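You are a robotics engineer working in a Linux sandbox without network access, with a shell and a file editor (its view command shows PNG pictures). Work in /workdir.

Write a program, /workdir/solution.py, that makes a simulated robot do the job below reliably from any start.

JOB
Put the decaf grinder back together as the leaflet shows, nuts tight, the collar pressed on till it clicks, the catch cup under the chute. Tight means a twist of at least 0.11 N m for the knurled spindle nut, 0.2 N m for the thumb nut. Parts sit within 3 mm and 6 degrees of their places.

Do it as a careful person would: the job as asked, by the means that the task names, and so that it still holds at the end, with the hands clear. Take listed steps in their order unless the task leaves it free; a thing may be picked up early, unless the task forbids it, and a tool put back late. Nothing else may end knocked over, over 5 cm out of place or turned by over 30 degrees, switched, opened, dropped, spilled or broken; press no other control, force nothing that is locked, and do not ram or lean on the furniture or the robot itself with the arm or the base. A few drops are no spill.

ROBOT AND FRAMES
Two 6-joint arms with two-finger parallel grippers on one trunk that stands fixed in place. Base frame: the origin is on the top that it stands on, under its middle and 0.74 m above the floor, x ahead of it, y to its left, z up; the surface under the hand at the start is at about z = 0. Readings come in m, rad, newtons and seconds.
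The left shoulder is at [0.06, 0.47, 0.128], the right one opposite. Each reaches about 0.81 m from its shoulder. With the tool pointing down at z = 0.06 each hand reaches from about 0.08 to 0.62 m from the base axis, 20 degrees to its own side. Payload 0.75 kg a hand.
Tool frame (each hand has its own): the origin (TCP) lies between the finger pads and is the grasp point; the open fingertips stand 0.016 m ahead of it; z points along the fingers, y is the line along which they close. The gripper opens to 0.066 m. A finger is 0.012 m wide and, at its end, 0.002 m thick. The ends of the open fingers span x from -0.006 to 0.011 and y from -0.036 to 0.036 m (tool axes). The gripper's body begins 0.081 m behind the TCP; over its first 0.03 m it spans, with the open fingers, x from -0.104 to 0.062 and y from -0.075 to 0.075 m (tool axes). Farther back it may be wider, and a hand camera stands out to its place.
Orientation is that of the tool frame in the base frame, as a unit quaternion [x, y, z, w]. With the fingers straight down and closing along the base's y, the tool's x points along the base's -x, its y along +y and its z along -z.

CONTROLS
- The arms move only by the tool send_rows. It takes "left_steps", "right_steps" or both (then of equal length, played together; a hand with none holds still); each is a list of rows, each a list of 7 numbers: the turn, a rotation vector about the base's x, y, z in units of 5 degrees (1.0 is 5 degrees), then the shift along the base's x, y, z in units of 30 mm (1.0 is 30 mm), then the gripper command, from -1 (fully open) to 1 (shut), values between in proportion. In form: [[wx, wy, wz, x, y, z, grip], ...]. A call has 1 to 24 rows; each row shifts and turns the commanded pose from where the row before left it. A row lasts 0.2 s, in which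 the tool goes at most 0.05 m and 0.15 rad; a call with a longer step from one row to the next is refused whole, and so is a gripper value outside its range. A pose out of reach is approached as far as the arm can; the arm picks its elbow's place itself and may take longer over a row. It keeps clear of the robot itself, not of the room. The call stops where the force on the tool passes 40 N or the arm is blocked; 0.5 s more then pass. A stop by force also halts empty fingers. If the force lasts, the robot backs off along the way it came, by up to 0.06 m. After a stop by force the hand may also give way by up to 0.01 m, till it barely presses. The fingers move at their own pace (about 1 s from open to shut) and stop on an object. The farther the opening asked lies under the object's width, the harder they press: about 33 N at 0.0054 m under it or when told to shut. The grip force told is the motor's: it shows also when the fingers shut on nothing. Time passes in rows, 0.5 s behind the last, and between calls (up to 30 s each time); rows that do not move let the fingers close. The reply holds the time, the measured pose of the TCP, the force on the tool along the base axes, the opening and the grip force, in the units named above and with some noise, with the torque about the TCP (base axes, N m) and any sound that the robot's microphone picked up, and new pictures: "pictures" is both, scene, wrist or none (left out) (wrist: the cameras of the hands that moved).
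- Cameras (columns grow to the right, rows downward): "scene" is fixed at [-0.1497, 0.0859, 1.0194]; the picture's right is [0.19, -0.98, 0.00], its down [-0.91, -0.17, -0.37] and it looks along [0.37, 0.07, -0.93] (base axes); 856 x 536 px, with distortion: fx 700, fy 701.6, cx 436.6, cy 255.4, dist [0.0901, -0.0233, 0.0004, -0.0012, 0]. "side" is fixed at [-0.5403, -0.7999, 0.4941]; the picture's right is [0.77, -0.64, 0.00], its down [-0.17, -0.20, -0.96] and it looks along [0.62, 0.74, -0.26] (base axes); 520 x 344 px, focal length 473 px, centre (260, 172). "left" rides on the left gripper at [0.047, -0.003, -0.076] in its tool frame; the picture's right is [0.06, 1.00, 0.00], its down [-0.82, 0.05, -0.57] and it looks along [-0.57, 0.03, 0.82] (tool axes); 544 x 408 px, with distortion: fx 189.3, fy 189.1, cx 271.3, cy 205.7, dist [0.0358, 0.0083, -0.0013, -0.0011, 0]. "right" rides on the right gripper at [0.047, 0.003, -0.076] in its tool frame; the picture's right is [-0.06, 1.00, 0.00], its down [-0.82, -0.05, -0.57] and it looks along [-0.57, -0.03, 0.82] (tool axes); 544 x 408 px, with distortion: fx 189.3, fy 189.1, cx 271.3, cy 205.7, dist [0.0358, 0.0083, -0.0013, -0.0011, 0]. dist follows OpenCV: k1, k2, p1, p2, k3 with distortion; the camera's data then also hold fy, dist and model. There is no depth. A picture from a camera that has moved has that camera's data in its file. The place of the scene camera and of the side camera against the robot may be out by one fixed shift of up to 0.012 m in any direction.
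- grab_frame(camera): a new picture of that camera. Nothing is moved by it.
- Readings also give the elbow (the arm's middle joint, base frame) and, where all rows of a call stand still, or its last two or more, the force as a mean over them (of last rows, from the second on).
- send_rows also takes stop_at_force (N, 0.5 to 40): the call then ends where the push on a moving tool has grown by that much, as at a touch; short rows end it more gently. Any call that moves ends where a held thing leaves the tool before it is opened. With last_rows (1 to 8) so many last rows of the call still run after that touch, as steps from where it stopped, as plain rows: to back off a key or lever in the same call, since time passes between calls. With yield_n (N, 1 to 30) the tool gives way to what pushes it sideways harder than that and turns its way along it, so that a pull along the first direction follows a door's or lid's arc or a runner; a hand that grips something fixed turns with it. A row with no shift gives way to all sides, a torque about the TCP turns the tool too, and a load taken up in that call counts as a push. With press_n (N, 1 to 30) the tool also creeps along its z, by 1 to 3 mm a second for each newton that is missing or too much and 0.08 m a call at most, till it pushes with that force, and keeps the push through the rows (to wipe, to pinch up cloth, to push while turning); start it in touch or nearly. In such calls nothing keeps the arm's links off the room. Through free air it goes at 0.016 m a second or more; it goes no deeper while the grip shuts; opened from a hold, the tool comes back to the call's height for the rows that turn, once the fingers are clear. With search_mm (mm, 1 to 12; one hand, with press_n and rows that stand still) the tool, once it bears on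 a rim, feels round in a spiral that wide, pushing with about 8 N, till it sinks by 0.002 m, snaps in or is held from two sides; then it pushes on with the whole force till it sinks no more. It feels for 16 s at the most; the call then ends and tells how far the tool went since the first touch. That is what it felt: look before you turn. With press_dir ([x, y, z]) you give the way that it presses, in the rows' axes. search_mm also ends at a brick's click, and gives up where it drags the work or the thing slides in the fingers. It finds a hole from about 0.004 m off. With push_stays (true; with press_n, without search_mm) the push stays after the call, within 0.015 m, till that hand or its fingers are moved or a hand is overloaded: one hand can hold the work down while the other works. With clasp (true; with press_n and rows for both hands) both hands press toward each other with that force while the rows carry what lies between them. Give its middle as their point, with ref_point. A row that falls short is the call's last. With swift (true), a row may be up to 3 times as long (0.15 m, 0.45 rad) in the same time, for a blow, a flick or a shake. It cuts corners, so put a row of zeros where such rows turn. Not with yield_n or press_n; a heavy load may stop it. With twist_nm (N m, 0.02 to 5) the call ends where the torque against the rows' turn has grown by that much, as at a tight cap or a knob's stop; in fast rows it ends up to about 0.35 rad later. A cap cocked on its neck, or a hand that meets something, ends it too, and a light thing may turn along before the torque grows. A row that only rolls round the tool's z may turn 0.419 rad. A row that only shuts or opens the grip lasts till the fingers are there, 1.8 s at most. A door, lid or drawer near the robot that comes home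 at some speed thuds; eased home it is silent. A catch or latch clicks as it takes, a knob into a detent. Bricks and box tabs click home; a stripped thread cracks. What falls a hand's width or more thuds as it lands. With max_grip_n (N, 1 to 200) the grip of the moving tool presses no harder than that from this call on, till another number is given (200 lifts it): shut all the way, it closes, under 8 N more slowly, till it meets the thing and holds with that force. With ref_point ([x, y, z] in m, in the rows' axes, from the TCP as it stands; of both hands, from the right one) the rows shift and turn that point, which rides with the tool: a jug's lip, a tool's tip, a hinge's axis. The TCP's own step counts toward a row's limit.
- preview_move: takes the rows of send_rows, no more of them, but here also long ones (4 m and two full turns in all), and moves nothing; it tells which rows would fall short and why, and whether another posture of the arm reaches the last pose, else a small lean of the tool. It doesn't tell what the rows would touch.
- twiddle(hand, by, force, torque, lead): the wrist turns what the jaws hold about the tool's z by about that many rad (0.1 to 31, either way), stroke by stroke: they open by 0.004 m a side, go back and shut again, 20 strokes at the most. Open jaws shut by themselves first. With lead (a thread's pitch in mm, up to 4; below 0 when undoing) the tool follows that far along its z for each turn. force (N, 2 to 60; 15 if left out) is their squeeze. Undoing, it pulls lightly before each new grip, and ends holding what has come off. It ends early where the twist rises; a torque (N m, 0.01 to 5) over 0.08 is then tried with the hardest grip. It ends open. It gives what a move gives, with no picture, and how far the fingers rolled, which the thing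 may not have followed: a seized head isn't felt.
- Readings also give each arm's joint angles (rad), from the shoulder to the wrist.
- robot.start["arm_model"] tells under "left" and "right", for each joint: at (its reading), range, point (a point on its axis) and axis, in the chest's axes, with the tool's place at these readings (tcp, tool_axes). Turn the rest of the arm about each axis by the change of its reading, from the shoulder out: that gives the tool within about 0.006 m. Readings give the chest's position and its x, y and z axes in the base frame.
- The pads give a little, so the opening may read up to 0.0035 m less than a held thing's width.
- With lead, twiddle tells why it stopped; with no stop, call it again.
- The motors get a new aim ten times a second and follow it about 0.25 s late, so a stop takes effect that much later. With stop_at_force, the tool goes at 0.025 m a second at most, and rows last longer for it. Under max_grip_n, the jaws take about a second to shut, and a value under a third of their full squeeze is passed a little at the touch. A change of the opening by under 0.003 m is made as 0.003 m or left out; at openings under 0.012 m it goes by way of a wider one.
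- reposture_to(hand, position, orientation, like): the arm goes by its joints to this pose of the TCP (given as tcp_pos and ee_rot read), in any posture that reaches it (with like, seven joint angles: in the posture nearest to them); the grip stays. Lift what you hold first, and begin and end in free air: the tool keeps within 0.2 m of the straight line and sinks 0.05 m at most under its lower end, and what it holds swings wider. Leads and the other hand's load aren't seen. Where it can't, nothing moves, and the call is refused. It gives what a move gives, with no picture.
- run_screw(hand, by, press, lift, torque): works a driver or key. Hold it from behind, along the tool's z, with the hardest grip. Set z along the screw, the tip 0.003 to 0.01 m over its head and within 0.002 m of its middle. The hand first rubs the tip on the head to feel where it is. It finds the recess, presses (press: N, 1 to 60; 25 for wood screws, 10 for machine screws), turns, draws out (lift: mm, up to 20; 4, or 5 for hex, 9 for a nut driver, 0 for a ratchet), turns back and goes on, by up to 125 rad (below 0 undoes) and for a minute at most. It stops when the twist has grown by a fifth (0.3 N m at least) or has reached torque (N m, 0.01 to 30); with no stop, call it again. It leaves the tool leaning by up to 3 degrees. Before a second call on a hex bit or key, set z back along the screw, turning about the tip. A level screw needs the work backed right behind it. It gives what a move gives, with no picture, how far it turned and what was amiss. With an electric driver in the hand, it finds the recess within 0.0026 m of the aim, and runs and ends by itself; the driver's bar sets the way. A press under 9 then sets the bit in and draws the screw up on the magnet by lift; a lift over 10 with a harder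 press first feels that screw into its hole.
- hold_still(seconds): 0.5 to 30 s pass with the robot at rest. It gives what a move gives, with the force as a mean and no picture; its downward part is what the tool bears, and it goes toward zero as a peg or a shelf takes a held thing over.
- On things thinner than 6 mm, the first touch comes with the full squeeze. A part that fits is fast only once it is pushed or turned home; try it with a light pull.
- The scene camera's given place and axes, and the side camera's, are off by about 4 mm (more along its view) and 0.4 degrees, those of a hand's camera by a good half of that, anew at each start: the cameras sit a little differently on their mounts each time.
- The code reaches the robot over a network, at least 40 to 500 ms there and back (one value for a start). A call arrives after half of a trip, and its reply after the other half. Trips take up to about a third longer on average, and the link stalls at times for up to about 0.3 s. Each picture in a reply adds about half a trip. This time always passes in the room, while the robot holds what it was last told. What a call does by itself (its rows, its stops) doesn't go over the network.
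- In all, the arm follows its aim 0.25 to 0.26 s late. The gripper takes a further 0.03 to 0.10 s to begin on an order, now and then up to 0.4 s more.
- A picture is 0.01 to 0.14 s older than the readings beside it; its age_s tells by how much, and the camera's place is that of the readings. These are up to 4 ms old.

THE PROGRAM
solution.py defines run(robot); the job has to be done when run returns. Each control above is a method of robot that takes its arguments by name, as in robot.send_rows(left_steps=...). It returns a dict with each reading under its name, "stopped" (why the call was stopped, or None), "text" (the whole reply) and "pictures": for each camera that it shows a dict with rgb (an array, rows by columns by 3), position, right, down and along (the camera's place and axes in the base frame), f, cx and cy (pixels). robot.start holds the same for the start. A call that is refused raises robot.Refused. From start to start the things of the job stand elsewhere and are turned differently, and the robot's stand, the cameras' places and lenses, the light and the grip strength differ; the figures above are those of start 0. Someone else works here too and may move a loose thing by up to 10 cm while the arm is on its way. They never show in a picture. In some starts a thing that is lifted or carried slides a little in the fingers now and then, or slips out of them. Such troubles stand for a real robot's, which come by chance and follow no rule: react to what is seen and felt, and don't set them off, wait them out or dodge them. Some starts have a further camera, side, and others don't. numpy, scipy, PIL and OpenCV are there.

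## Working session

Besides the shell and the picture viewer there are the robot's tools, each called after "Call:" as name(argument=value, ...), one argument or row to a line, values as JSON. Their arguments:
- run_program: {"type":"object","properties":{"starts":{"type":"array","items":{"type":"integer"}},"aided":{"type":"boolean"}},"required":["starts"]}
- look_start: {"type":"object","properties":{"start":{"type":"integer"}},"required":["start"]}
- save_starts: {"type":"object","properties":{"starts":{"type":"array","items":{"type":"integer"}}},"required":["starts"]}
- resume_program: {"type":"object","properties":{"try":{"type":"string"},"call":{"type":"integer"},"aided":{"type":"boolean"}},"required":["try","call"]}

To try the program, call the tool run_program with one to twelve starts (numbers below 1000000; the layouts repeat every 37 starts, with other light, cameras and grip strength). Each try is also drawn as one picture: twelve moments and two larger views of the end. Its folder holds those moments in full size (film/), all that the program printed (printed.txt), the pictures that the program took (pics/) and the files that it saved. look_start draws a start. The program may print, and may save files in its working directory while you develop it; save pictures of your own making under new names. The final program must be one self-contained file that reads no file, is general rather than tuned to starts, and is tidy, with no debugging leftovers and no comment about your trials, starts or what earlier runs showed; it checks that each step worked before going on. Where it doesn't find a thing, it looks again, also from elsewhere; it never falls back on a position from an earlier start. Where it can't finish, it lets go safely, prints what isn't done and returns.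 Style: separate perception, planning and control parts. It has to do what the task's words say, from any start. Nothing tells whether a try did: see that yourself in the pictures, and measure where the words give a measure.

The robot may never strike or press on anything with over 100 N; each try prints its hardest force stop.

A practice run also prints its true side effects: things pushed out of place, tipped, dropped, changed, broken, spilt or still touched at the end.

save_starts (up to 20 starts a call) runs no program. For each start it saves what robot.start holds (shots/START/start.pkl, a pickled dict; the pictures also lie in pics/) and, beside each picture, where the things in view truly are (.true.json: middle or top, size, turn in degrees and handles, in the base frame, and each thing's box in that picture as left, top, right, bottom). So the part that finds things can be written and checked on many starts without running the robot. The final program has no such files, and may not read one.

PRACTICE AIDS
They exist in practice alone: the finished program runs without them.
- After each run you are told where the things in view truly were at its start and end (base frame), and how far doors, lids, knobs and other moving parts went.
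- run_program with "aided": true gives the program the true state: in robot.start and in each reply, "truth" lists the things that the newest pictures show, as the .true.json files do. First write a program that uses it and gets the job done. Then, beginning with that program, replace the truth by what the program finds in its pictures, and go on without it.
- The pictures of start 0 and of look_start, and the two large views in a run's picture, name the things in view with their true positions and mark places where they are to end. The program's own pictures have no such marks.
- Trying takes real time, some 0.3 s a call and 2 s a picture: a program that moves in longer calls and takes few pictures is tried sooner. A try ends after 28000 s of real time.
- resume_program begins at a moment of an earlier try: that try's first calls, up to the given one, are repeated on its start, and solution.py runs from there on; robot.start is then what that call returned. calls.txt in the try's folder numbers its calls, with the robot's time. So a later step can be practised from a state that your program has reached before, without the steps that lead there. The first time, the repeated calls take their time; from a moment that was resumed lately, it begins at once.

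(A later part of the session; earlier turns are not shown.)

```bash
cd /workdir && cat src/f_overhead.py src/g_bench.py
```

```text
# ======================================================================================================================
# Perception: the whole bench from above
# ======================================================================================================================

class Overhead:
    """Many views laid together: level slices through the room, as they would look from straight above.

    A tint is the logarithm of green, of red over green and of green over blue, each less that of the bench's wood.
    """
    CELL, LOW, PATCHES, PATCH = 0.002, np.array([-0.02, -0.5]), (68, 110), 6
    TINT_SPREAD, GLARE = np.array([0.45, 0.12, 0.2]), np.array([0.7, -0.27, -0.35])

    def __init__(self, views, solids):
        self.views, self.solids, self._slices = views, solids, {}
        middles = (np.moveaxis(np.indices(self.PATCHES), 0, -1).reshape(-1, 2) + 0.5) * self.PATCH - 0.5
        self.middles = self.place_of(middles)
        self.woods = []
        for view in views:
            pixels, weights = self._sight(view, 0.0)
            self.woods.append(np.median(sample(view.image, pixels[weights >= 0.05 * weights.max()]), axis=0))

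    def place_of(self, cell):
        return self.LOW + self.CELL * np.asarray(cell)

    def _sight(self, view, height):
        """Where a view has the middle of each patch, and a weight that grows with how sharply it is seen."""
        camera, points = view.camera, np.c_[self.middles, np.full(len(self.middles), height)]
        local = carry(inverse(camera), points)
        shown = view.shows(local)
        for solid in self.solids:
            shown[shown] = ~solid.hides(camera[:3, 3], points[shown])
        sharpness = view.focal[0] * MM * (camera[2, 3] - height) / np.linalg.norm(local, axis=1) / np.maximum(local[:, 2], 0.02)
        shown = cv2.erode(shown.reshape(self.PATCHES).astype(np.uint8), np.ones((3, 3)))
        return view.project(local).reshape(*self.PATCHES, 2), shown * sharpness.reshape(self.PATCHES) ** 3

    def slice(self, height):
        """The tints and the grain of edges at a height, and which cells are seen at all."""
        level = round(height / 0.004)
        if level not in self._slices:
            sums, total = 0.0, 1e-9
            for view, wood in zip(self.views, self.woods):
                pixels, weights = (cv2.resize(each.astype(np.float32), None, fx=self.PATCH, fy=self.PATCH)
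                                   for each in self._sight(view, level * 0.004))
                image = sample(view.image, pixels)
                sums = sums + weights[..., None] * np.dstack([(image + 8) / (wood + 8), grain_of(image)])
                total = total + weights
            seen, means = total > 0.002, sums / total[..., None]
            tints = np.log(np.where(seen[..., None], means[..., :3], 1)) @ np.float32([[0, 1, 0], [1, -1, 1], [0, 0, -1]])
            self._slices[level] = tints, means[..., 3:], seen
        return self._slices[level]

    def _offsets(self, reach):
        count = int(reach / self.CELL) + 3
        return np.mgrid[-count:count + 1, -count:count + 1] * self.CELL

    def _likeness(self, tints, tint):
        return np.exp(-0.5 * np.square((tints - tint) / self.TINT_SPREAD).sum(axis=-1)).astype(np.float32)

    def peaks(self, scores, count):
        """The best few scores that lie apart, each with its place."""
        cells = np.argwhere((scores == cv2.dilate(scores, np.ones((15, 15)))) & (scores > 0.02))
        return sorted(((scores[tuple(cell)], self.place_of(cell)) for cell in cells), key=lambda peak: -peak[0])[:count]

    def standing(self, kind):
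        """For each cell, how much it looks like the place of an upright part of this kind."""
        edges = 0.0
        for radius, height in kind.rims:
            x, y = self._offsets(abs(radius))
            square = x * x + y * y + 1e-12
            ring = np.clip(1 - np.abs(np.sqrt(square) - abs(radius)) / self.CELL, 0, 1) / square
            grain = self.slice(height)[1] / np.float32((ring * square).sum())
            edges += weighed(grain[..., 0], ring * (y * y - x * x)) + weighed(grain[..., 1], ring * 2 * x * y)
        outer, top = kind.rims[0]
        hole = max(0.0, -kind.rims[:2, 0].min())
        distance = np.hypot(*self._offsets(outer))
        face = np.clip(0.5 + (distance - hole) / self.CELL, 0, 1) * np.clip(0.5 + (outer - distance) / self.CELL, 0, 1)
        tints, glaring = weighed(self.slice(top)[0], face / face.sum()), 0.6 * np.array(kind.tint) + 0.4 * self.GLARE
        colour = np.maximum(self._likeness(tints, kind.tint), 0.7 * self._likeness(tints, glaring))
        return edges / len(kind.rims) * (0.2 + 0.8 * colour)

    def housing_yaw(self, place):
        reach, radius, height = HOUSING.ear
        yaws = np.arange(0, np.pi, 0.02)
        along = np.outer([-1, 1], np.linspace(0.6 * reach, reach + 0.7 * radius, 9)).ravel()
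        cells = (place + along[None, :, None] * np.c_[np.cos(yaws), np.sin(yaws)][:, None] - self.LOW) / self.CELL
        metal = cv2.GaussianBlur(self._likeness(self.slice(height)[0], HOUSING.tint), (0, 0), 3)
        return yaws[sample(metal, cells[..., ::-1]).sum(axis=1).argmax()]

    def motor_places(self):
        green = self._likeness(self.slice(Motor.body[1, 2] / 2)[0] * [0.6, 2.5, 1], np.multiply(Motor.tint, [0.6, 2.5, 1]))
        return [place for _, place in self.peaks(cv2.GaussianBlur(green, (0, 0), 0.06 / self.CELL), 2)]

    def leaflet(self):
        """The leaflet's pose, found by the foot of its face, where paper meets wood; None if that does not show."""
        tints, _, seen = self.slice(0.0)
        paper = (self._likeness(tints, Leaflet.tint) - self._likeness(tints, 0.0)) * seen
        x, y = self._offsets(0.75 * Leaflet.width)
        found = []
        for yaw in -np.pi / 2 + np.arange(-0.6, 0.61, 0.03):
            along, behind = np.abs(x * np.cos(yaw) + y * np.sin(yaw)), y * np.cos(yaw) - x * np.sin(yaw)
            band = (np.abs(behind) < 0.012) & (along < 0.7 * Leaflet.width)
            margin = band & (behind > 0) & (along < Leaflet.width / 2)
            pattern = margin / margin.sum() - (band & ~margin) / (band & ~margin).sum()
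            found += [(score, upright(*place, yaw=yaw)) for score, place in self.peaks(weighed(paper, pattern), 1)]
        score, place = max(found, key=lambda pair: pair[0], default=(0.0, None))
        self.last = score
        return place if score > 0.6 else None

    def clutter(self, height=0.13):
        """Solids for the walls beyond the bench's far and left edges, and for all that covers much of its wood."""
        tints, _, seen = self.slice(0.0)
        wood = seen & (self._likeness(tints * [0.5, 1, 1], 0.0) > 0.3)
        far, left = (np.flatnonzero(wood.sum(axis) > 0.15 * seen.sum(axis) + 10).max() for axis in (1, 0))
        x, y = self.place_of((far, left))
        solids = [Solid(corners((x, -1, 0), (x + 1, 1, 1))), Solid(corners((-1, y, 0), (1, y + 1, 1)))]
        covered = cv2.morphologyEx((seen & ~wood)[:far - 8, :left - 8].astype(np.uint8), cv2.MORPH_OPEN, np.ones((9, 9)))
        for contour in cv2.findContours(covered, cv2.RETR_EXTERNAL, cv2.CHAIN_APPROX_SIMPLE)[0]:
            if cv2.contourArea(contour) * self.CELL ** 2 > 0.004:
                outline = self.place_of(cv2.boxPoints(cv2.minAreaRect(contour))[:, ::-1])
                solids.append(Solid([[*corner, z] for corner in outline for z in (0, height)]))
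        return solids


def weighed(image, pattern):
    return cv2.filter2D(image, -1, pattern.astype(np.float32), borderType=cv2.BORDER_CONSTANT)


# ======================================================================================================================
# Perception: what stands on the bench
# ======================================================================================================================

SURE_FIT, GOOD_FIT, FAIR_FIT, FAINT_FIT = 0.66, 0.46, 0.35, 0.27


@dataclass(eq=False)
class Thing:
    """A loose part on the table, and whether a hand's camera has measured it from near by."""
    kind: Kind
    spot: Spot
    measured: bool = False


class Bench:
    """What is known of the motor, the leaflet and the loose parts."""

    def __init__(self):
        self.survey = Survey()
        self.shape = Motor()
        self.motor = self.leaflet = None
        self.things, self.missed, self.clutter, self.fitted = [], [], [], []

    def solids(self, without=None, clutter=True):
        placed = [(thing.kind.solids, thing.spot.pose()) for thing in self.things if thing is not without]
        if self.motor is not None:
            placed.append((self.shape.solids, self.motor.pose()))
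            placed += [(step.kind.solids, self.motor.pose() @ step.at(step.seat)) for step in self.fitted]
        if self.leaflet is not None:
            placed.append(([Leaflet.solid], self.leaflet))
        return [solid.moved(place) for solids, place in placed for solid in solids] + (self.clutter if clutter else [])

    def _overhead(self, views):
        return Overhead(views, [*self.solids(clutter=False), *PLINTHS, TRUNK])

    def find_motor(self, view):
        """Looks for the motor anywhere in a view. Tells whether it is found."""
        for place in self._overhead([view]).motor_places():
            spots = [Spot(*place, yaw, spread=0.015, yaw_spread=0.08) for yaw in np.arange(0, 2 * np.pi, np.pi / 12)]
            fit, spot = max(((self.survey.measure(view, self.shape, spot), spot) for spot in spots), key=lambda pair: pair[0].quality)
            self.last = fit.quality
            if fit.quality > SURE_FIT and fit.share > 0.4:
                seen = view.camera @ fit.place
                self.motor = Spot(*seen[:2, 3], heading(seen[:, 0]))
                return self.sight_motor(view) is not None
        return False

    def take_stock(self, views, kinds):
        """Finds these loose parts anew, and the first time also all else that stands in the way."""
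        self.things = []
        if self.leaflet is None:
            self.leaflet = self._overhead(views).leaflet()
        overhead, missing = self._overhead(views), list(kinds)
        peaks = [(score, place, kind) for kind in set(kinds) for score, place in overhead.peaks(overhead.standing(kind), 6)]
        for score, place, kind in sorted(peaks, key=lambda peak: -peak[0]):
            if kind in missing and score > 0.17 and all(solid.gap([*place, 0.002]) > kind.radius / 2 for solid in self.solids()):
                missing.remove(kind)
                self.things.append(Thing(kind, Spot(*place, overhead.housing_yaw(place) if kind is HOUSING else 0.0)))
                self.things[-1].score = score
        if not self.clutter:
            self.clutter = self._overhead(views).clutter()

    def sight_fingers(self, view, opening):
        """Tells the survey how a hand's camera sits over its fingers."""
        screens, view.screens = view.screens, []
        fit = self.survey.measure(view, Fingers(opening), None)
        view.screens = screens
        if fit.quality > GOOD_FIT:
            self.survey.add(view, None, fit)

    def sight_motor(self, view):
        """Measures the motor. Returns its pose as this view has it, or None."""
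        view = copy(view)
        place = inverse(view.camera) @ self.motor.pose()
        view.screens = view.screens + [(solid, place @ step.at(step.seat)) for step in self.fitted for solid in step.kind.solids]
        fit = refit(view, self.shape, self.survey.measure(view, self.shape, self.motor))
        self.last = fit.quality, fit.share
        if fit.quality < GOOD_FIT or fit.share < 0.15:
            return None
        self.survey.add(view, self.motor, fit)
        return view.camera @ self.survey.measure(view, self.shape, self.motor).place

    def add_fitted(self, step):
        self.fitted.append(step)
        self.shape.bare_posts = [post for post in self.shape.bare_posts if gap(post, step.place) > 0.01]

    def motor_touched(self):
        self.motor = Spot(*self.motor.value, spread=0.002, yaw_spread=0.015)

    def sight_thing(self, view, thing):
        """Measures a loose part from near by. Tells whether it is there.

        Faint edges will do where the part was missed before and the look round has found it again.
        """
        kind, (x, y, yaw) = thing.kind, thing.spot.value
        spots = [thing.spot]
        if not thing.measured:
            turns = np.arange(0, kind.period, 0.26) if kind is SWEEPER else [0.0]
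            spots = [Spot(x, y, yaw + turn, spread=0.006, yaw_spread=0.08) for turn in turns]
        fit, spot = max(((self.survey.measure(view, kind, spot), spot) for spot in spots), key=lambda pair: pair[0].quality)
        fit = refit(view, kind, fit)
        faint = any(other.kind is kind and gap(other.spot.value, (x, y)) < 0.01 for other in self.missed)
        self.last = fit.quality
        if fit.quality < (FAINT_FIT if faint else FAIR_FIT if thing.measured else GOOD_FIT):
            self.missed.append(thing)
            return False
        self.survey.add(view, spot, fit)
        thing.spot, thing.measured = spot, True
        return True

    def sight_load(self, view, kind, held):
        """The pose of a part in the fingers, which was taken at the pose held, and whether it has slid since."""
        from_pinch = adjoint(inverse(held) @ pose(shift=carry(held, [0, 0, (kind.tip + kind.height) / 2])))
        firm, loose = (from_pinch @ np.diag(np.square(spread)) @ from_pinch.T for spread in (
            [0.004, 0.008, 0.04, 0.0005, 0.0003, 0.0005], [0.005, 0.1, 0.06, 0.0025, 0.0004, 0.004]))
        guess = inverse(view.rig.mount()) @ held
        near, far = fit_shape(view, kind, guess, firm), fit_shape(view, kind, guess, loose)
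        shift = np.sqrt(np.mean(np.square(Outline(view, kind, guess).outward_motion @ twist_between(guess, far.place))))
        self.last = near.quality, far.quality, shift, twist_between(guess, far.place)
        if shift > 2.5 and far.quality > max(GOOD_FIT, near.quality + 0.08):
            return view.rig.mount() @ far.place, True
        if near.quality < FAIR_FIT:
            return held, False
        from_top = adjoint(upright(z=kind.rims[0, 1]))
        jitter = from_top @ np.diag(np.square([0.04, 0.04, 0.002, 0.0002, 0.0002, 0.0002])) @ from_top.T
        ray = near.place[:3, :3].T @ near.place[:3, 3] + [0, 0, kind.rims[0, 1]]
        jitter[3:, 3:] += 0.015 ** 2 * np.outer(ray, ray)
        seen, information = near.measurement(jitter)
        miss = seen + twist_between(guess, near.place)
        return held @ twisted(np.linalg.solve(np.linalg.inv(firm) + information, information @ miss)), False

    def sight_fitted(self, view, step, motor):
        """How far a part is from its seat, as a shift in the motor's axes; None if the picture does not show it there."""
        guess = inverse(view.camera) @ motor @ step.at(step.seat)
        fits = [fit_shape(view, step.kind, guess @ upright(yaw=turn), np.diag(np.square([0.02, 0.02, 0.05, 0.001, 0.001, 0.002])))
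                for turn in (np.arange(0, SWEEPER.period, 0.26) if step.kind is SWEEPER else [0.0])]
        fit = max(fits, key=lambda fit: fit.quality)
        self.last = fit.quality
        return twist_between(guess, fit.place)[3:] if fit.quality > FAIR_FIT else None
```

```bash
cd /workdir && cat src/k_plan.py
```

```text
# ======================================================================================================================
# Planning: grasps, places to hand a part over, and routes
# ======================================================================================================================

class Room:
    """The solids that one arm has to keep clear of. Its own margins may be used up where nothing else will do."""
    EASY, MARGIN = 0.015, 0.005

    def __init__(self, arm, solids):
        self.arm, self.fitting_costs = arm, {}
        self.normals = np.concatenate([solid.normals for solid in solids] + [[[0, 0, 1]]]).astype(np.float32)
        self.offsets = np.concatenate([solid.offsets for solid in solids] + [[0]]).astype(np.float32)
        self.firsts = np.cumsum([0] + [len(solid.offsets) for solid in solids])

    def gaps(self, joints, opening, cargo=None):
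        """The gap that the arm leaves to each solid, and last to the table. Cargo is points in the tool frame."""
        tool = self.arm.rig.tool(joints)
        centres, radii = arm_balls(self.arm.side, joints, tool, opening)
        if cargo is not None:
            centres, radii = np.r_[centres, carry(tool, cargo)], np.r_[radii, np.zeros(len(cargo))]
        beyond = self.normals @ centres.T.astype(np.float32) + self.offsets[:, None]
        return (np.maximum.reduceat(beyond, self.firsts) - radii).min(axis=1)

    def cost(self, tools, opening, margin=MARGIN):
        """How awkward these tool poses are; infinite if one of them is out of reach or not free."""
        total, least = 0.0, 0.0
        for tool in tools:
            joints = self.arm.rig.joints(tool)
            room = joint_room(joints)
            if room < 0 or (least := min(least, *(gaps := self.gaps(joints, opening)))) < -margin:
                return np.inf
            total += 2 * np.square(np.clip(1 - gaps / self.EASY, 0, 1)).sum() + 6 * max(0, 0.2 - room)
            total += 0.4 * abs(joints[3]) + 0.15 * abs(joints[5])
        return total / len(tools) + (6 - 3 * least / MM if least else 0)

    def raised(self, joints, height):
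        """The same posture with the tool at least this high, drawn in and turned up as far as the reach asks."""
        tool = self.arm.rig.tool(joints)
        if tool[2, 3] >= height:
            return joints
        inward = (SHOULDER[self.arm.side] - tool[:3, 3]) * [1, 1, 0]
        for share in np.arange(0, 0.6, 0.03):
            above = self.arm.rig.joints(pose(shift=share * inward) @ lifted(tool, height - tool[2, 3]))
            if above[2] > JOINTS_LOW[2] + 0.1:
                break
        above[5] = joints[5] + wrapped(above[5] - joints[5])
        return np.clip(above, JOINTS_LOW, JOINTS_HIGH)

    def route(self, goal, opening, cargo=None):
        """Close-set postures that lead to a tool pose, as low as they can with room to spare; else None."""
        start, end = self.arm.joints, self.arm.rig.joints(goal)
        ends = [(self.arm.rig.tool(joints)[:3, 3], self.gaps(joints, opening, cargo) - 2 * MM) for joints in (start, end)]
        best, best_spare = None, -0.012
        for height in np.arange(0.06, 0.4, 0.03):
            stops = [start, self.raised(start, height), self.raised(end, height), end]
            course = np.concatenate([np.linspace(a, b, 2 + int(np.abs((b - a) * [1, 1, 1, .5, .5, .3]).max() / 0.04))[1:]
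                                     for a, b in zip(stops, stops[1:])])
            spare = min(self._spare(joints, opening, cargo, ends) for joints in course)
            if spare >= 0:
                return course
            if spare > best_spare:
                best, best_spare = course, spare
        return best

    def way_out(self, opening, cargo):
        """The pose a little higher, and maybe to one side, that leaves the arm most room."""
        def room_at(tool):
            joints = self.arm.rig.joints(tool)
            return np.minimum(self.gaps(joints, opening, cargo), 0.04).sum() + min(0.0, joint_room(joints))

        shifts = [(0, 0, 0.03), *circle(0.03, 0.02, 8)]
        return max((pose(shift=shift) @ self.arm.tool for shift in shifts), key=room_at)

    def _spare(self, joints, opening, cargo, ends):
        """By how much a posture on a route keeps its distance, which may be less near the route's ends."""
        place = self.arm.rig.tool(joints)[:3, 3]
        wanted = np.min([gaps + 0.15 * np.linalg.norm(place - end) for end, gaps in ends], axis=0)
        return (self.gaps(joints, opening, cargo) - np.minimum(wanted, 0.022)).min()


def open_width(kind):
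    return min(kind.width + 0.016, FULL_OPENING)


def release_width(kind):
    return min(kind.width + (0.006 if kind is CUP else 0.01), FULL_OPENING)


def grasp_pose(kind, place, yaw, tilt, lift=0.0):
    """The tool pose that takes a part standing at a place. A nut is taken on the axis that the wrist rolls about."""
    low = kind.tip + lift + abs(np.sin(tilt)) * (0.0067 if tilt > 0 else 0.0037)
    middle = (low + kind.height) / 2
    across = 0.0 if kind in (SPINDLE_NUT, THUMB_NUT) and not tilt else 2 * MM
    return pointing_down(carry(place, [0, 0, middle]), yaw, tilt) @ pose(shift=(-across, 0, (middle - low) / np.cos(tilt) - FINGERTIP))


def withdrawn(tool, height):
    """A tool pose drawn up by a height; a hand that leans forward is also drawn back."""
    back = -tool[:3, 2] * [1, 1, 0] * (0.8 if tool[2, 0] < 0 else 0.0)
    return pose(shift=height * (back + [0, 0, 1])) @ tool


def rise(kind):
    """How far above its grasp the hand waits to look at a part."""
    return kind.height - kind.tip + 0.03


def rest_pose(side):
    """Where an idle hand waits: drawn in, and high above all that stands on the bench."""
    yaw = 0.0 if side == "left" else 0.75
    return pointing_down(SHOULDER[side] * [1, 1, 0] + [0.2 * np.cos(yaw), 0.2 * np.sin(yaw), 0.27], yaw)


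def tilt_cost(tilt):
    """A hand that leans forward sees its work at a flat angle."""
    return 2 * abs(tilt) + 12 * max(0.0, tilt - 0.2) ** 2


@dataclass
class Plan:
    """How an arm takes a part, and where it sets it down for the other if it cannot fit it itself."""
    cost: float
    arm: object
    kind: Kind
    yaw: float
    tilt: float
    lift: float
    relay: np.ndarray = None

    def grasp(self, place):
        return grasp_pose(self.kind, place, self.yaw, self.tilt, self.lift)

    def held(self, place):
        return inverse(self.grasp(place)) @ place

    def lookout(self, place):
        return withdrawn(self.grasp(place), rise(self.kind))


def easiest_first(plans):
    return sorted((plan for plan in plans if plan.cost < np.inf), key=lambda plan: plan.cost)


class Planner:
    YAWS = np.arange(-np.pi, np.pi, np.pi / 12)
    # Ways to hold a part: the hand's tilt, and how much higher than usual the fingers take it.
    GRIPS = list(product((0.0, -0.2, 0.2, -0.4, 0.4, -0.6, 0.6, 0.75, 0.9, 1.1), [0.0]))
    FITTING_GRIPS = {Screwing: list(product((0.0, 0.12, 0.2, 0.3), [0.0])),
                     Sliding: list(product(np.arange(-6, 12) / 10, [0.0, 0.012]))}
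    # Views of the motor that show how an arm differs from its readings: out, sideways, height, yaw and tilt.
    MOTOR_VIEWS = {"left": ((0.02, 0, 0.27, 0, 0), (0, 0.05, 0.22, -1.2, 0), (0.02, -0.05, 0.22, 1.2, 0),
                            (-0.08, 0, 0.22, 0, 0.35), (0.02, 0, 0.21, -2, -0.1), (-0.06, 0.06, 0.24, -0.6, -0.2)),
                   "right": ((-0.08, 0, 0.24, 0, 0), (-0.1, 0.08, 0.2, -0.8, 0), (-0.1, -0.08, 0.2, 0.8, 0.2),
                             (-0.16, 0, 0.16, 0, 0.3))}
    # Views that cover the bench: x, y and yaw.
    BENCH_VIEWS = {"left": ((0.13, 0.22, 0), (0.32, 0.36, -1.5), (0.3, 0.52, -1.5)),
                   "right": ((0.42, -0.1, 0.6), (0.45, -0.24, 0.3), (0.33, -0.12, 1.5), (0.14, -0.17, 0), (0.3, -0.28, 1.5))}

    def __init__(self, bench, arms):
        self.bench, self.arms = bench, arms

    def other(self, arm):
        return self.arms["left" if arm.side == "right" else "right"]

    def room(self, arm, without=None, other_rests=True):
        other = self.other(arm)
        tool = rest_pose(other.side) if other_rests else other.tool
        centres, radii = arm_balls(other.side, other.rig.joints(tool), tool, FULL_OPENING)
        bones = [Solid(corners(centre - radius, centre + radius)) for centre, radius in zip(centres, radii) if radius > 0.02]
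        hand = Solid(corners((-0.105, -0.075, -0.15), (0.063, 0.075, FINGERTIP))).moved(tool)
        return Room(arm, [*self.bench.solids(without), *PLINTHS, TRUNK, *bones, hand])

    def grasps(self, room, kind, place, grips):
        """All free grasps of a part at a place, the easiest first."""
        yaws = self.YAWS
        if kind is SWEEPER:
            yaws = heading(place[:, 0]) + np.arange(4) * np.pi / 2
        elif kind is HOUSING:
            yaws = heading(place[:, 0]) + np.add.outer([0, np.pi], [-1.05, -0.8, -0.55, -0.3, 0.3, 0.55, 0.8, 1.05]).ravel()
        plans = []
        for yaw, (tilt, lift) in product(yaws, grips):
            plan = Plan(tilt_cost(tilt) + (3 if lift else 0), room.arm, kind, yaw, tilt, lift)
            plan.cost += room.cost([plan.grasp(place), plan.lookout(place)], open_width(kind))
            plans.append(plan)
        return easiest_first(plans)

    def placing(self, room, kind, held, path, turns=YAWS):
        """The cost of the easiest way to bring a held part along a path of poses, and the part's turn for it."""
        costs = [room.cost([place @ upright(yaw=turn) @ inverse(held) for place in path[::-1]], release_width(kind))
                 for turn in turns]
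        return min(costs), turns[np.argmin(costs)]

    def fitting(self, room, step, held, tilt):
        """The same for the path of a step. A nut begins early in the arc of its strokes."""
        path = [self.bench.motor.pose() @ place for place in step.path()]
        if not isinstance(step, Screwing):
            turns = {HOUSING: (0, np.pi), CUP: np.arange(0, 2 * np.pi, 0.08)}.get(step.kind, self.YAWS)
            return self.placing(room, step.kind, held, path, turns)
        first, last = self.arc(room, step, tilt)
        if first - last < 0.9:
            return np.inf, 0.0
        yaws = np.linspace(first, last, 11)[:5]
        cost, turn = self.placing(room, step.kind, held, path, yaws - heading(-(path[0] @ inverse(held))[:3, 0]))
        return cost + 10 / (first - last) - 1.8, turn

    def _direct(self, room, step, place):
        """Plans by which one arm takes a part from a place and fits it."""
        known, plans = room.fitting_costs, self.grasps(room, step.kind, place, self.FITTING_GRIPS.get(type(step), self.GRIPS))
        for plan in plans:
            key = (plan.tilt, plan.lift, plan.yaw if step.kind is HOUSING else None)
            if key not in known:
                known[key] = self.fitting(room, step, plan.held(place), plan.tilt)[0]
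            plan.cost += known[key] + (8 if plan.tilt and isinstance(step, Screwing) else 0.5 * tilt_cost(plan.tilt))
        return easiest_first(plans)

    def _relays(self, rooms, fitters, step, thing):
        """Plans by which an arm moves a part to a free place from where one of the fitters can go on."""
        kind, place, plans = step.kind, thing.spot.pose(), []
        for room in rooms:
            grasps = self.grasps(room, kind, place, self.GRIPS)[:40]
            firsts = list({plan.tilt: plan for plan in grasps[::-1]}.values())[::-1][:3]
            for spot in self._free_places(room, kind)[:12] if grasps else []:
                spot = spot @ upright(yaw=thing.spot.value[2])
                costs = [self.placing(room, kind, plan.held(place), [lifted(spot, HOVER), spot])[0] for plan in firsts]
                if min(costs) == np.inf or not (onward := [plan for fitter in fitters for plan in self._direct(fitter, step, spot)]):
                    continue
                rest = dict(zip([plan.tilt for plan in firsts], np.array(costs) + min(plan.cost for plan in onward)))
                plans += [replace(plan, cost=plan.cost + rest.get(plan.tilt, np.inf) + 1, relay=spot) for plan in grasps]
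                break
        return plans

    def _free_places(self, room, kind):
        """Bare places on the table, first those that are roomy and in easy reach of this arm and the left one."""
        points = np.array(list(product(np.arange(0.08, 0.5, 0.015), np.arange(-0.2, 0.5, 0.015), [0.005])))
        gaps = np.maximum.reduceat(room.normals @ points.T + room.offsets[:, None], room.firsts)[:-1].min(axis=0)
        gaps -= max(np.hypot(*solid.points[:, :2].T).max() for solid in kind.solids)
        reaches = np.array([np.linalg.norm((points - SHOULDER[side])[:, :2], axis=1) for side in (room.arm.side, "left")])
        strain = (np.maximum(reaches - 0.47, 0) + np.maximum(0.3 - reaches, 0)).sum(axis=0) - np.minimum(gaps, 0.06)
        places = []
        for point in points[[k for k in np.argsort(strain) if gaps[k] > 0.018]]:
            if all(gap(point, other) > 0.04 for other in places):
                places.append(point)
        return [upright(*point[:2]) for point in places]

    def arc(self, room, step, tilt):
        """The first and last yaw of the longest clockwise stroke that a hand with this tilt can give a nut."""
        place = self.bench.motor.pose() @ step.at(step.seat + step.LIFT)
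        ahead = heading(place[:3, 3] - SHOULDER[room.arm.side])
        runs = [[]]
        for yaw in ahead + np.arange(2.7, -2.71, -0.1):
            tool = grasp_pose(step.kind, place, yaw, tilt)
            if room.cost([tool, lifted(tool, step.start - step.seat)], release_width(step.kind), 0.0) < np.inf:
                runs[-1].append(yaw)
            else:
                runs.append([])
        longest = max(runs, key=len) or [ahead]
        return longest[0], longest[-1]

    def _lookout(self, room, place, yaw, tilt):
        """A free tool pose at a place, or drawn in from it as far as needed; else None."""
        inward = (SHOULDER[room.arm.side] - place) * [1, 1, 0]
        for share in np.arange(0, 0.6, 0.03):
            tool = pointing_down(place + share * inward, yaw, tilt)
            if room.cost([tool], FULL_OPENING) < 1.2 and room.gaps(room.arm.rig.joints(tool), FULL_OPENING).min() > 0.03:
                return tool
        return None

    def tour(self, arm, number):
        """Poses from which a hand sees the motor, if its place is known, and the bench. They differ with the number."""
        wishes = [((x, y, 0.24), yaw, 0.0) for x, y, yaw in self.BENCH_VIEWS[arm.side]]
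        if self.bench.motor is not None:
            centre = carry(self.bench.motor.pose(), [0, 0.015, 0])
            ahead = heading(centre - SHOULDER[arm.side])
            wishes = [(carry(upright(*centre[:2], yaw=ahead), view[:3]), ahead + view[3], view[4])
                      for view in self.MOTOR_VIEWS[arm.side]] + wishes
        room, change = self.room(arm), np.sin(2.4 * number)
        tools = [self._lookout(room, np.add(place, [0.04 * change, 0, 0]), yaw + 0.3 * change, tilt) for place, yaw, tilt in wishes]
        return [tool for tool in tools if tool is not None]

    def parking(self, arm, kind, held):
        """A free place where an arm can set down the part that it holds; else None."""
        room = self.room(arm)
        return next((place for place in self._free_places(room, kind)
                     if self.placing(room, kind, held, [lifted(place, HOVER), place])[0] < np.inf), None)

    def plans(self, step, thing):
        """All ways to get a part to its place, the easiest first."""
        rooms = [self.room(self.arms[side], thing) for side in SIDES]
        fitters = rooms if isinstance(step, Sliding) else rooms[:1]
        plans = [plan for room in fitters for plan in self._direct(room, step, thing.spot.pose())]
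        if min((plan.cost for plan in plans), default=np.inf) > 5:
            plans += self._relays(rooms, fitters, step, thing)
        return easiest_first(plans)
```

```bash
cd /workdir && cat src/m_arm.py
```

```text
# ======================================================================================================================
# Control: one arm
# ======================================================================================================================

class Lag:
    """A Kalman filter for how far an aim must lead each joint: a sag, plus play in the way that it turns.

    Both have a fixed part, and a part that grows with the lever of the hand's weight about that joint.
    """
    FIRST = np.array([[0, 0, 2.8, 0], [9, 75, 8, 22], [0, 0, 6, 0], [0, 0, 2.5, 0], [-1, 0, 4, 0], [0, 0, 2.8, 0]]) * 1e-3
    SPREAD = np.array([[2, 0, 1, 0], [8, 20, 3, 8], [8, 30, 2, 5], [2, 30, 1, 0], [4, 30, 1, 5], [2, 0, 1, 0]]) * 1e-3
    JOINT_SCATTER, TOOL_SCATTER = 0.001, np.array([0.002] * 3 + [0.0005] * 3)

    def __init__(self, side):
        self.side = side
        self.state, self.doubt = self.FIRST.flatten(), np.diag(self.SPREAD.flatten() ** 2)

    def _terms(self, joints, way):
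        tool, twists = joint_twists(self.side, joints)
        levers = tool[2, :3] @ (twists[3:] + np.cross(twists[:3].T, [0, 0, -HAND / 2]).T)
        return block_diag(*np.c_[np.ones(6), levers, way, way * np.abs(levers)])

    def lead(self, joints, way):
        return self._terms(joints, way) @ self.state

    def learn(self, joints, way, lead, known, travel):
        """Takes in the lead of the joints that are known to have turned, after a move of some length."""
        drift = self.SPREAD * [0, 0, min(0.03 + 0.4 * travel, 0.3), 0]
        drift[:, 0] = 0.0007 + min(0.01 * travel, 0.003)
        self.doubt += np.diag(drift.flatten() ** 2)
        terms = self._terms(joints, way)[known]
        scatter = (np.linalg.pinv(joint_twists(self.side, joints)[1]) * self.TOOL_SCATTER)[known]
        variance = terms @ self.doubt @ terms.T + scatter @ scatter.T + self.JOINT_SCATTER ** 2 * np.eye(len(terms))
        gain = self.doubt @ terms.T @ np.linalg.inv(variance)
        self.state += gain @ (lead[known] - terms @ self.state)
        self.doubt -= gain @ terms @ self.doubt


class Arm:
    """Moves one arm to true poses. Its joints stick, so each command leads its joint in the way that it is to turn."""
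    ROW_SHIFT, ROW_TURN = 0.04, 0.125
    LEVERS = np.array([0.04, 0.04, 0.02, 1.0, 1.0, 0.5])
    STIFFNESS = np.array([280.0, 280.0, 280.0, 60.0, 60.0, 25.0])
    TURNING_BACK = np.array([0.0, 0.9, 0.4, 0.0, 0.0, 0.0]) * MM

    def __init__(self, robot, side):
        self.robot, self.side, self.rig, self.lag = robot, side, ArmRig(side), Lag(side)
        self.heard = ""
        self._read(robot.start)
        self.aim, self.way, self.anchored = self.joints.copy(), np.zeros(6), False
        self.grip = -1.0
        self.camera_offset = self.reading[:3, 3] - self._tool_in(robot.start["pictures"][side])[:3, 3]

    def _read(self, reply):
        self.reply = reply
        self.reading = pose(Rotation.from_quat(reply[self.side + "_ee_rot"]).as_rotvec(), reply[self.side + "_tcp_pos"])
        self.joints = np.delete(reply[self.side + "_joint angles"], 2)
        tool, twists = joint_twists(self.side, self.joints)
        self.joints += np.linalg.pinv(twists[3:]) @ twist_between(tool, self.reading)[3:]
        self.opening = reply[self.side + "_opening"]
        self.force = np.array(reply[self.side + "_wrist_force"])
        self.twist = self.reading[:3, 2] @ reply[self.side + "_wrist_torque"]
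        self.heard += reply.get("heard") or ""

    def _tool_in(self, picture):
        return given_pose(picture) @ inverse(camera_mount(self.side))

    @property
    def tool(self):
        return self.rig.tool(self.joints)

    def view(self):
        picture = self.robot.grab_frame(camera=self.side)["pictures"][self.side]
        self.joints = backward(self.side, pose(shift=self.camera_offset) @ self._tool_in(picture))
        view = View(picture, self.rig, self.joints)
        view.screens = [(FINGER_SOLID, inverse(self.rig.mount()) @ frame) for frame in finger_poses(self.opening)]
        return view

    def _rows(self, aims, most_turn=0.148, most_shift=0.049):
        rows, last = [], forward(self.side, self.aim)
        for aim in aims:
            now = forward(self.side, aim)
            turn, shift = turn_of(now[:3, :3] @ last[:3, :3].T), now[:3, 3] - last[:3, 3]
            count = 1 + int(max(np.linalg.norm(turn) / most_turn, np.linalg.norm(shift) / most_shift))
            rows += [[*map(float, np.r_[turn / np.radians(5), shift / 0.03] / count), float(self.grip)]] * count
            last = now
        return rows

    def send(self, aims, most_turn=0.148, **options):
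        """Sends joint aims, one to a row. Tells whether the robot stopped short."""
        rows = self._rows(aims, most_turn)
        for first in range(0, len(rows), 24):
            self._read(self.robot.send_rows(**{self.side + "_steps": rows[first:first + 24]}, pictures="none", **options))
            if self.reply["stopped"] or "out of reach" in self.reply["text"]:
                slipped = "left the tool" in (self.reply["stopped"] or "")
                self.anchor()
                if slipped:
                    raise Slipped(f"a part has slipped out of the {self.side} hand")
                return True
        self.aim = np.array(aims[-1])
        return False

    def anchor(self):
        """Rows only shift the robot's aim; this sets it outright, to where it holds the arm as it stands."""
        self.way = np.zeros(6)
        self.aim = self.joints + self.lag.lead(self.joints, self.way)
        tool = forward(self.side, self.aim)
        try:
            self._read(self.robot.reposture_to(hand=self.side, position=tool[:3, 3].tolist(),
                                               orientation=Rotation.from_matrix(tool[:3, :3]).as_quat().tolist(),
                                               like=self.reply[self.side + "_joint angles"]))
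            self.anchored = True
        except self.robot.Refused:
            self.anchored = False

    def can_reach(self, course):
        """Whether the robot would let the arm go through these joint readings."""
        stops = np.array(course)[np.unique(np.linspace(0, len(course) - 1, 12).astype(int))]
        reply = self.robot.preview_move(**{self.side + "_steps": self._rows(stops, np.inf, np.inf)})
        return "every row is in reach" in reply["text"]

    def follow(self, course, learn=True, **options):
        """Goes through joint readings, one to a row. With learn, the arm must end in free air."""
        start, rest, run = self.joints, self.joints, np.zeros(6)
        aims, aim = [], self.aim
        for joints in course:
            turning = np.abs(joints - rest) > np.where((joints - rest) * self.way < 0, 8e-4, 1e-6)
            way = np.where(turning, np.sign(joints - rest), self.way)
            if not aims and (way != self.way).any():
                aims.append(np.where(way != self.way, rest + self.lag.lead(rest, way), aim))
            run = np.where(way == self.way, run, 0) + np.abs(joints - rest) * turning
            self.way, rest = way, np.where(turning, joints, rest)
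            aim = np.where(turning, joints + self.lag.lead(joints, way), aim)
            aims.append(aim)
        stopped = self.send(aims, **options)
        if learn and self.anchored and not stopped:
            self.lag.learn(self.joints, self.way, self.aim - self.joints, run > 8e-4, np.abs(self.joints - start).max())
        return stopped

    def travel(self, course, pace=1.0, **options):
        """Goes through close-set joint readings at a share of full speed, easing in and out."""
        course = np.array([self.joints, *course])
        tools = [forward(self.side, joints) for joints in course]
        steps = np.array([twist_between(*pair) for pair in zip(tools, tools[1:])])
        lengths = np.maximum(np.linalg.norm(steps[:, :3], axis=1) / self.ROW_TURN, np.linalg.norm(steps[:, 3:], axis=1) / self.ROW_SHIFT)
        marks = np.r_[0, np.cumsum(lengths / pace + 1e-9)]
        stations = [marks[-1]]
        while (stride := min(1, 0.12 + 0.8 * (marks[-1] - stations[-1]), 0.4 + 0.4 * stations[-1])) < stations[-1]:
            stations.append(stations[-1] - stride)
        return self.follow(np.array([np.interp(stations[::-1], marks, column) for column in course.T]).T, **options)

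    def glide(self, tool, pace=0.5, **options):
        """Goes straight to a true pose."""
        start = self.tool
        twist = twist_between(start, tool)
        return self.travel([self.rig.joints(start @ twisted(share * twist)) for share in np.linspace(0, 1, 11)[1:]], pace, **options)

    def miss(self, tool):
        return np.linalg.norm(twist_between(self.tool, tool) * self.LEVERS)

    def step(self, tool, **options):
        """A short move to a true pose. The sticky joints turn back only where the others cannot make up for them."""
        twists = joint_twists(self.side, self.joints + self.rig.value[:6])[1] * self.LEVERS[:, None]
        miss = twist_between(self.tool, tool) * self.LEVERS

        def cost(change):
            return np.linalg.norm(miss - twists @ change) + self.TURNING_BACK @ (change * self.way < 0)

        choices = [twists * [1, shoulder, elbow, 1, 1, 1] for shoulder, elbow in product((0, 1), repeat=2)]
        change = min((np.linalg.solve(used.T @ used + 0.012 ** 2 * np.eye(6), used.T @ miss) for used in choices), key=cost)
        shares = np.linspace(0, 1, 3 + int(np.linalg.norm(miss) / 0.003))[1:]
        return self.follow([self.joints + change * share for share in shares], **options)

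    def sink_to(self, tool, tolerance=0.0006, slack=0.0015, tries=9):
        """Comes down to a true pose in ever shorter steps, which trim the rest. It may end too low by slack."""
        for _ in range(tries):
            above = self.tool[2, 3] - tool[2, 3]
            if -slack < above < 0.6 * slack and self.miss(lifted(tool, above)) < tolerance:
                break
            self.step(lifted(tool, 0.3 * above if above > 0.003 else above if -slack < above < 0 else 0.0))
        return self.miss(tool)

    def feel(self, shift, stride=0.002, give=0.003):
        """Shifts the aim in short steps, till the tool stays behind by give. Tells whether it went the whole way.

        Nothing is trimmed on the way, so that what the tool meets can guide it.
        """
        start, joints, length = self.tool, self.joints, np.linalg.norm(shift)
        change = self.rig.joints(pose(shift=shift) @ start) - joints
        moving = (change * self.way > 0) | (np.abs(change) > 0.003)
        rest = self.aim - self.lag.lead(joints, self.way)
        self.way, lags = np.where(moving, np.sign(change), self.way), [0.0]
        for share in np.linspace(0, 1, 1 + int(np.ceil(length / stride - 0.01)))[1:]:
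            change = moving * (self.rig.joints(pose(shift=share * shift) @ start) - joints)
            stopped = self.send([rest + change + self.lag.lead(joints + change, self.way)])
            lags.append(share * length - (self.tool - start)[:3, 3] @ shift / length)
            if stopped or lags[-1] > give and lags[-2] > give - 0.9 * stride:
                return False
        return True

    def push(self, force, rest):
        """Loads the joints, from an aim at which they rest, so that the tool pushes with a force and no torque."""
        tool, twists = joint_twists(self.side, self.joints)
        return self.send([rest + twists[3:].T @ tool[:3, :3].T @ force / self.STIFFNESS])

    def is_held_down(self):
        """Pulls up lightly, and tells whether the tool stays."""
        self.anchor()
        height = self.tool[2, 3]
        self.send([self.aim] * 5, press_n=2.0, press_dir=[0.0, 0.0, 1.0])
        stays = self.tool[2, 3] < height + 0.004
        self.anchor()
        return stays

    def roll(self, angle, fast=False, **options):
        """Turns the last joint alone."""
        self.way[5] = np.sign(angle)
        angles = np.linspace(0, angle, 2 + int(abs(angle) / (0.4 if fast else 0.145)))[1:]
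        return self.send(self.aim + np.outer(angles, np.eye(6)[5]), 0.41, **options)

    def open_to(self, opening):
        self.grip = float(np.clip(1 - 2 * opening / FULL_OPENING, -1, 1))
        self.send([self.aim])


class NutRunner:
    """Runs a nut down its post with one hand, stroke by stroke, and tightens it.

    arc: the yaws of the hand between which it is free, clockwise. locate: a function that measures the motor's pose.
    """

    def __init__(self, arm, step, tilt, arc, locate):
        self.arm, self.step, self.tilt, self.arc, self.locate = arm, step, tilt, arc, locate
        self.motor = None
        self.turned, self.needed = 0.0, 2 * np.pi * (step.start - step.seat) / step.PITCH
        self.idle_twists = [0.05]

    @property
    def yaw(self):
        return np.mean(self.arc) + wrapped(heading(-self.arm.tool[:3, 0]) - np.mean(self.arc))

    def swing(self, angle, fast=False, **options):
        """Turns the hand about the post, by its last joint alone if that lies on the post's axis."""
        arm, post = self.arm, self.motor @ self.step.at(0)
        tool, yaw = arm.tool, self.yaw
        if np.hypot(*tool[:2, 2]) < 0.05 and gap(tool[:3, 3], post[:3, 3]) < 0.0022:
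            stopped = arm.roll(angle, fast, **options)
        else:
            angles = np.linspace(0, angle, 2 + int(abs(angle) / arm.ROW_TURN))[1:]
            course = [arm.rig.joints(post @ upright(yaw=each) @ inverse(post) @ tool) for each in angles]
            stopped = arm.follow(course, learn=False, **options)
        if arm.grip == 1:
            self.turned += yaw - self.yaw
        return stopped

    def engage(self, motor):
        """Gives the nut its first stroke. Tells whether the thread has taken it."""
        self.motor, self.turned = motor, 0.0
        self.swing(self.arc[1] - self.yaw, twist_nm=0.15)
        return self.arm.is_held_down()

    def regrip(self, look):
        arm, step = self.arm, self.step
        for _ in range(3):
            arm.open_to(release_width(step.kind))
            self.swing(self.arc[0] - self.yaw, fast=True)
            if look:
                self.motor = self.locate()
            grasp = grasp_pose(step.kind, self.motor @ step.at(step.seat + step.LIFT), self.arc[0], self.tilt)
            if arm.sink_to(grasp, tolerance=0.0009, slack=0.0018, tries=5) < 0.004:
                arm.open_to(0.0)
            if abs(arm.opening - step.kind.width) < 0.004:
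                return
            look = True
        raise Stuck(f"the fingers do not find the {step.kind.name} on its post")

    def stroke(self):
        """Turns the nut as far as the hand can, fast while its seat is far. Tells whether it met resistance."""
        free = min(self.yaw - self.arc[1], self.needed - 2.5 - self.turned)
        stopped = free > 0.3 and self.swing(-free, fast=True, twist_nm=0.15)
        if not stopped and self.yaw > self.arc[1] + 0.3:
            stopped = self.swing(self.arc[1] - self.yaw, twist_nm=0.1)
        if not stopped:
            self.idle_twists.append(-self.arm.twist)
        return stopped

    def wring(self, wanted):
        """Turns on by little steps, till the twist is as wanted or the fingers slide. Returns the highest twist."""
        arm, idle = self.arm, max(0.04, np.median(self.idle_twists))
        start, twists = arm.tool[:3, 3], [0.0]
        while len(twists) < 16 and self.yaw > self.arc[1] and gap(arm.tool[:3, 3], start) < 0.002 and twists[-1] < wanted:
            if self.swing(-0.05):
                break
            twists.append(-arm.twist - idle)
        self.last = twists
        return max(twists)

    def run(self):
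        """Ends with the nut tight and still in the fingers."""
        step, firm_tries, look = self.step, 0, True
        for count in range(40):
            self.regrip(look or count % 3 == 0)
            before, twist = self.turned, 0.0
            try:
                look = self.stroke()
                if look and (self.turned > self.needed - 4 or self.turned < before + 0.6):
                    twist = self.wring(step.twist + 0.1)
            except Slipped:
                look = True
            firm_tries += twist > step.twist + 0.04
            if twist > step.twist + 0.1 or firm_tries == 2:
                return
            if self.turned > self.needed + 15:
                break
        raise Stuck(f"the {step.kind.name} does not get tight")
```

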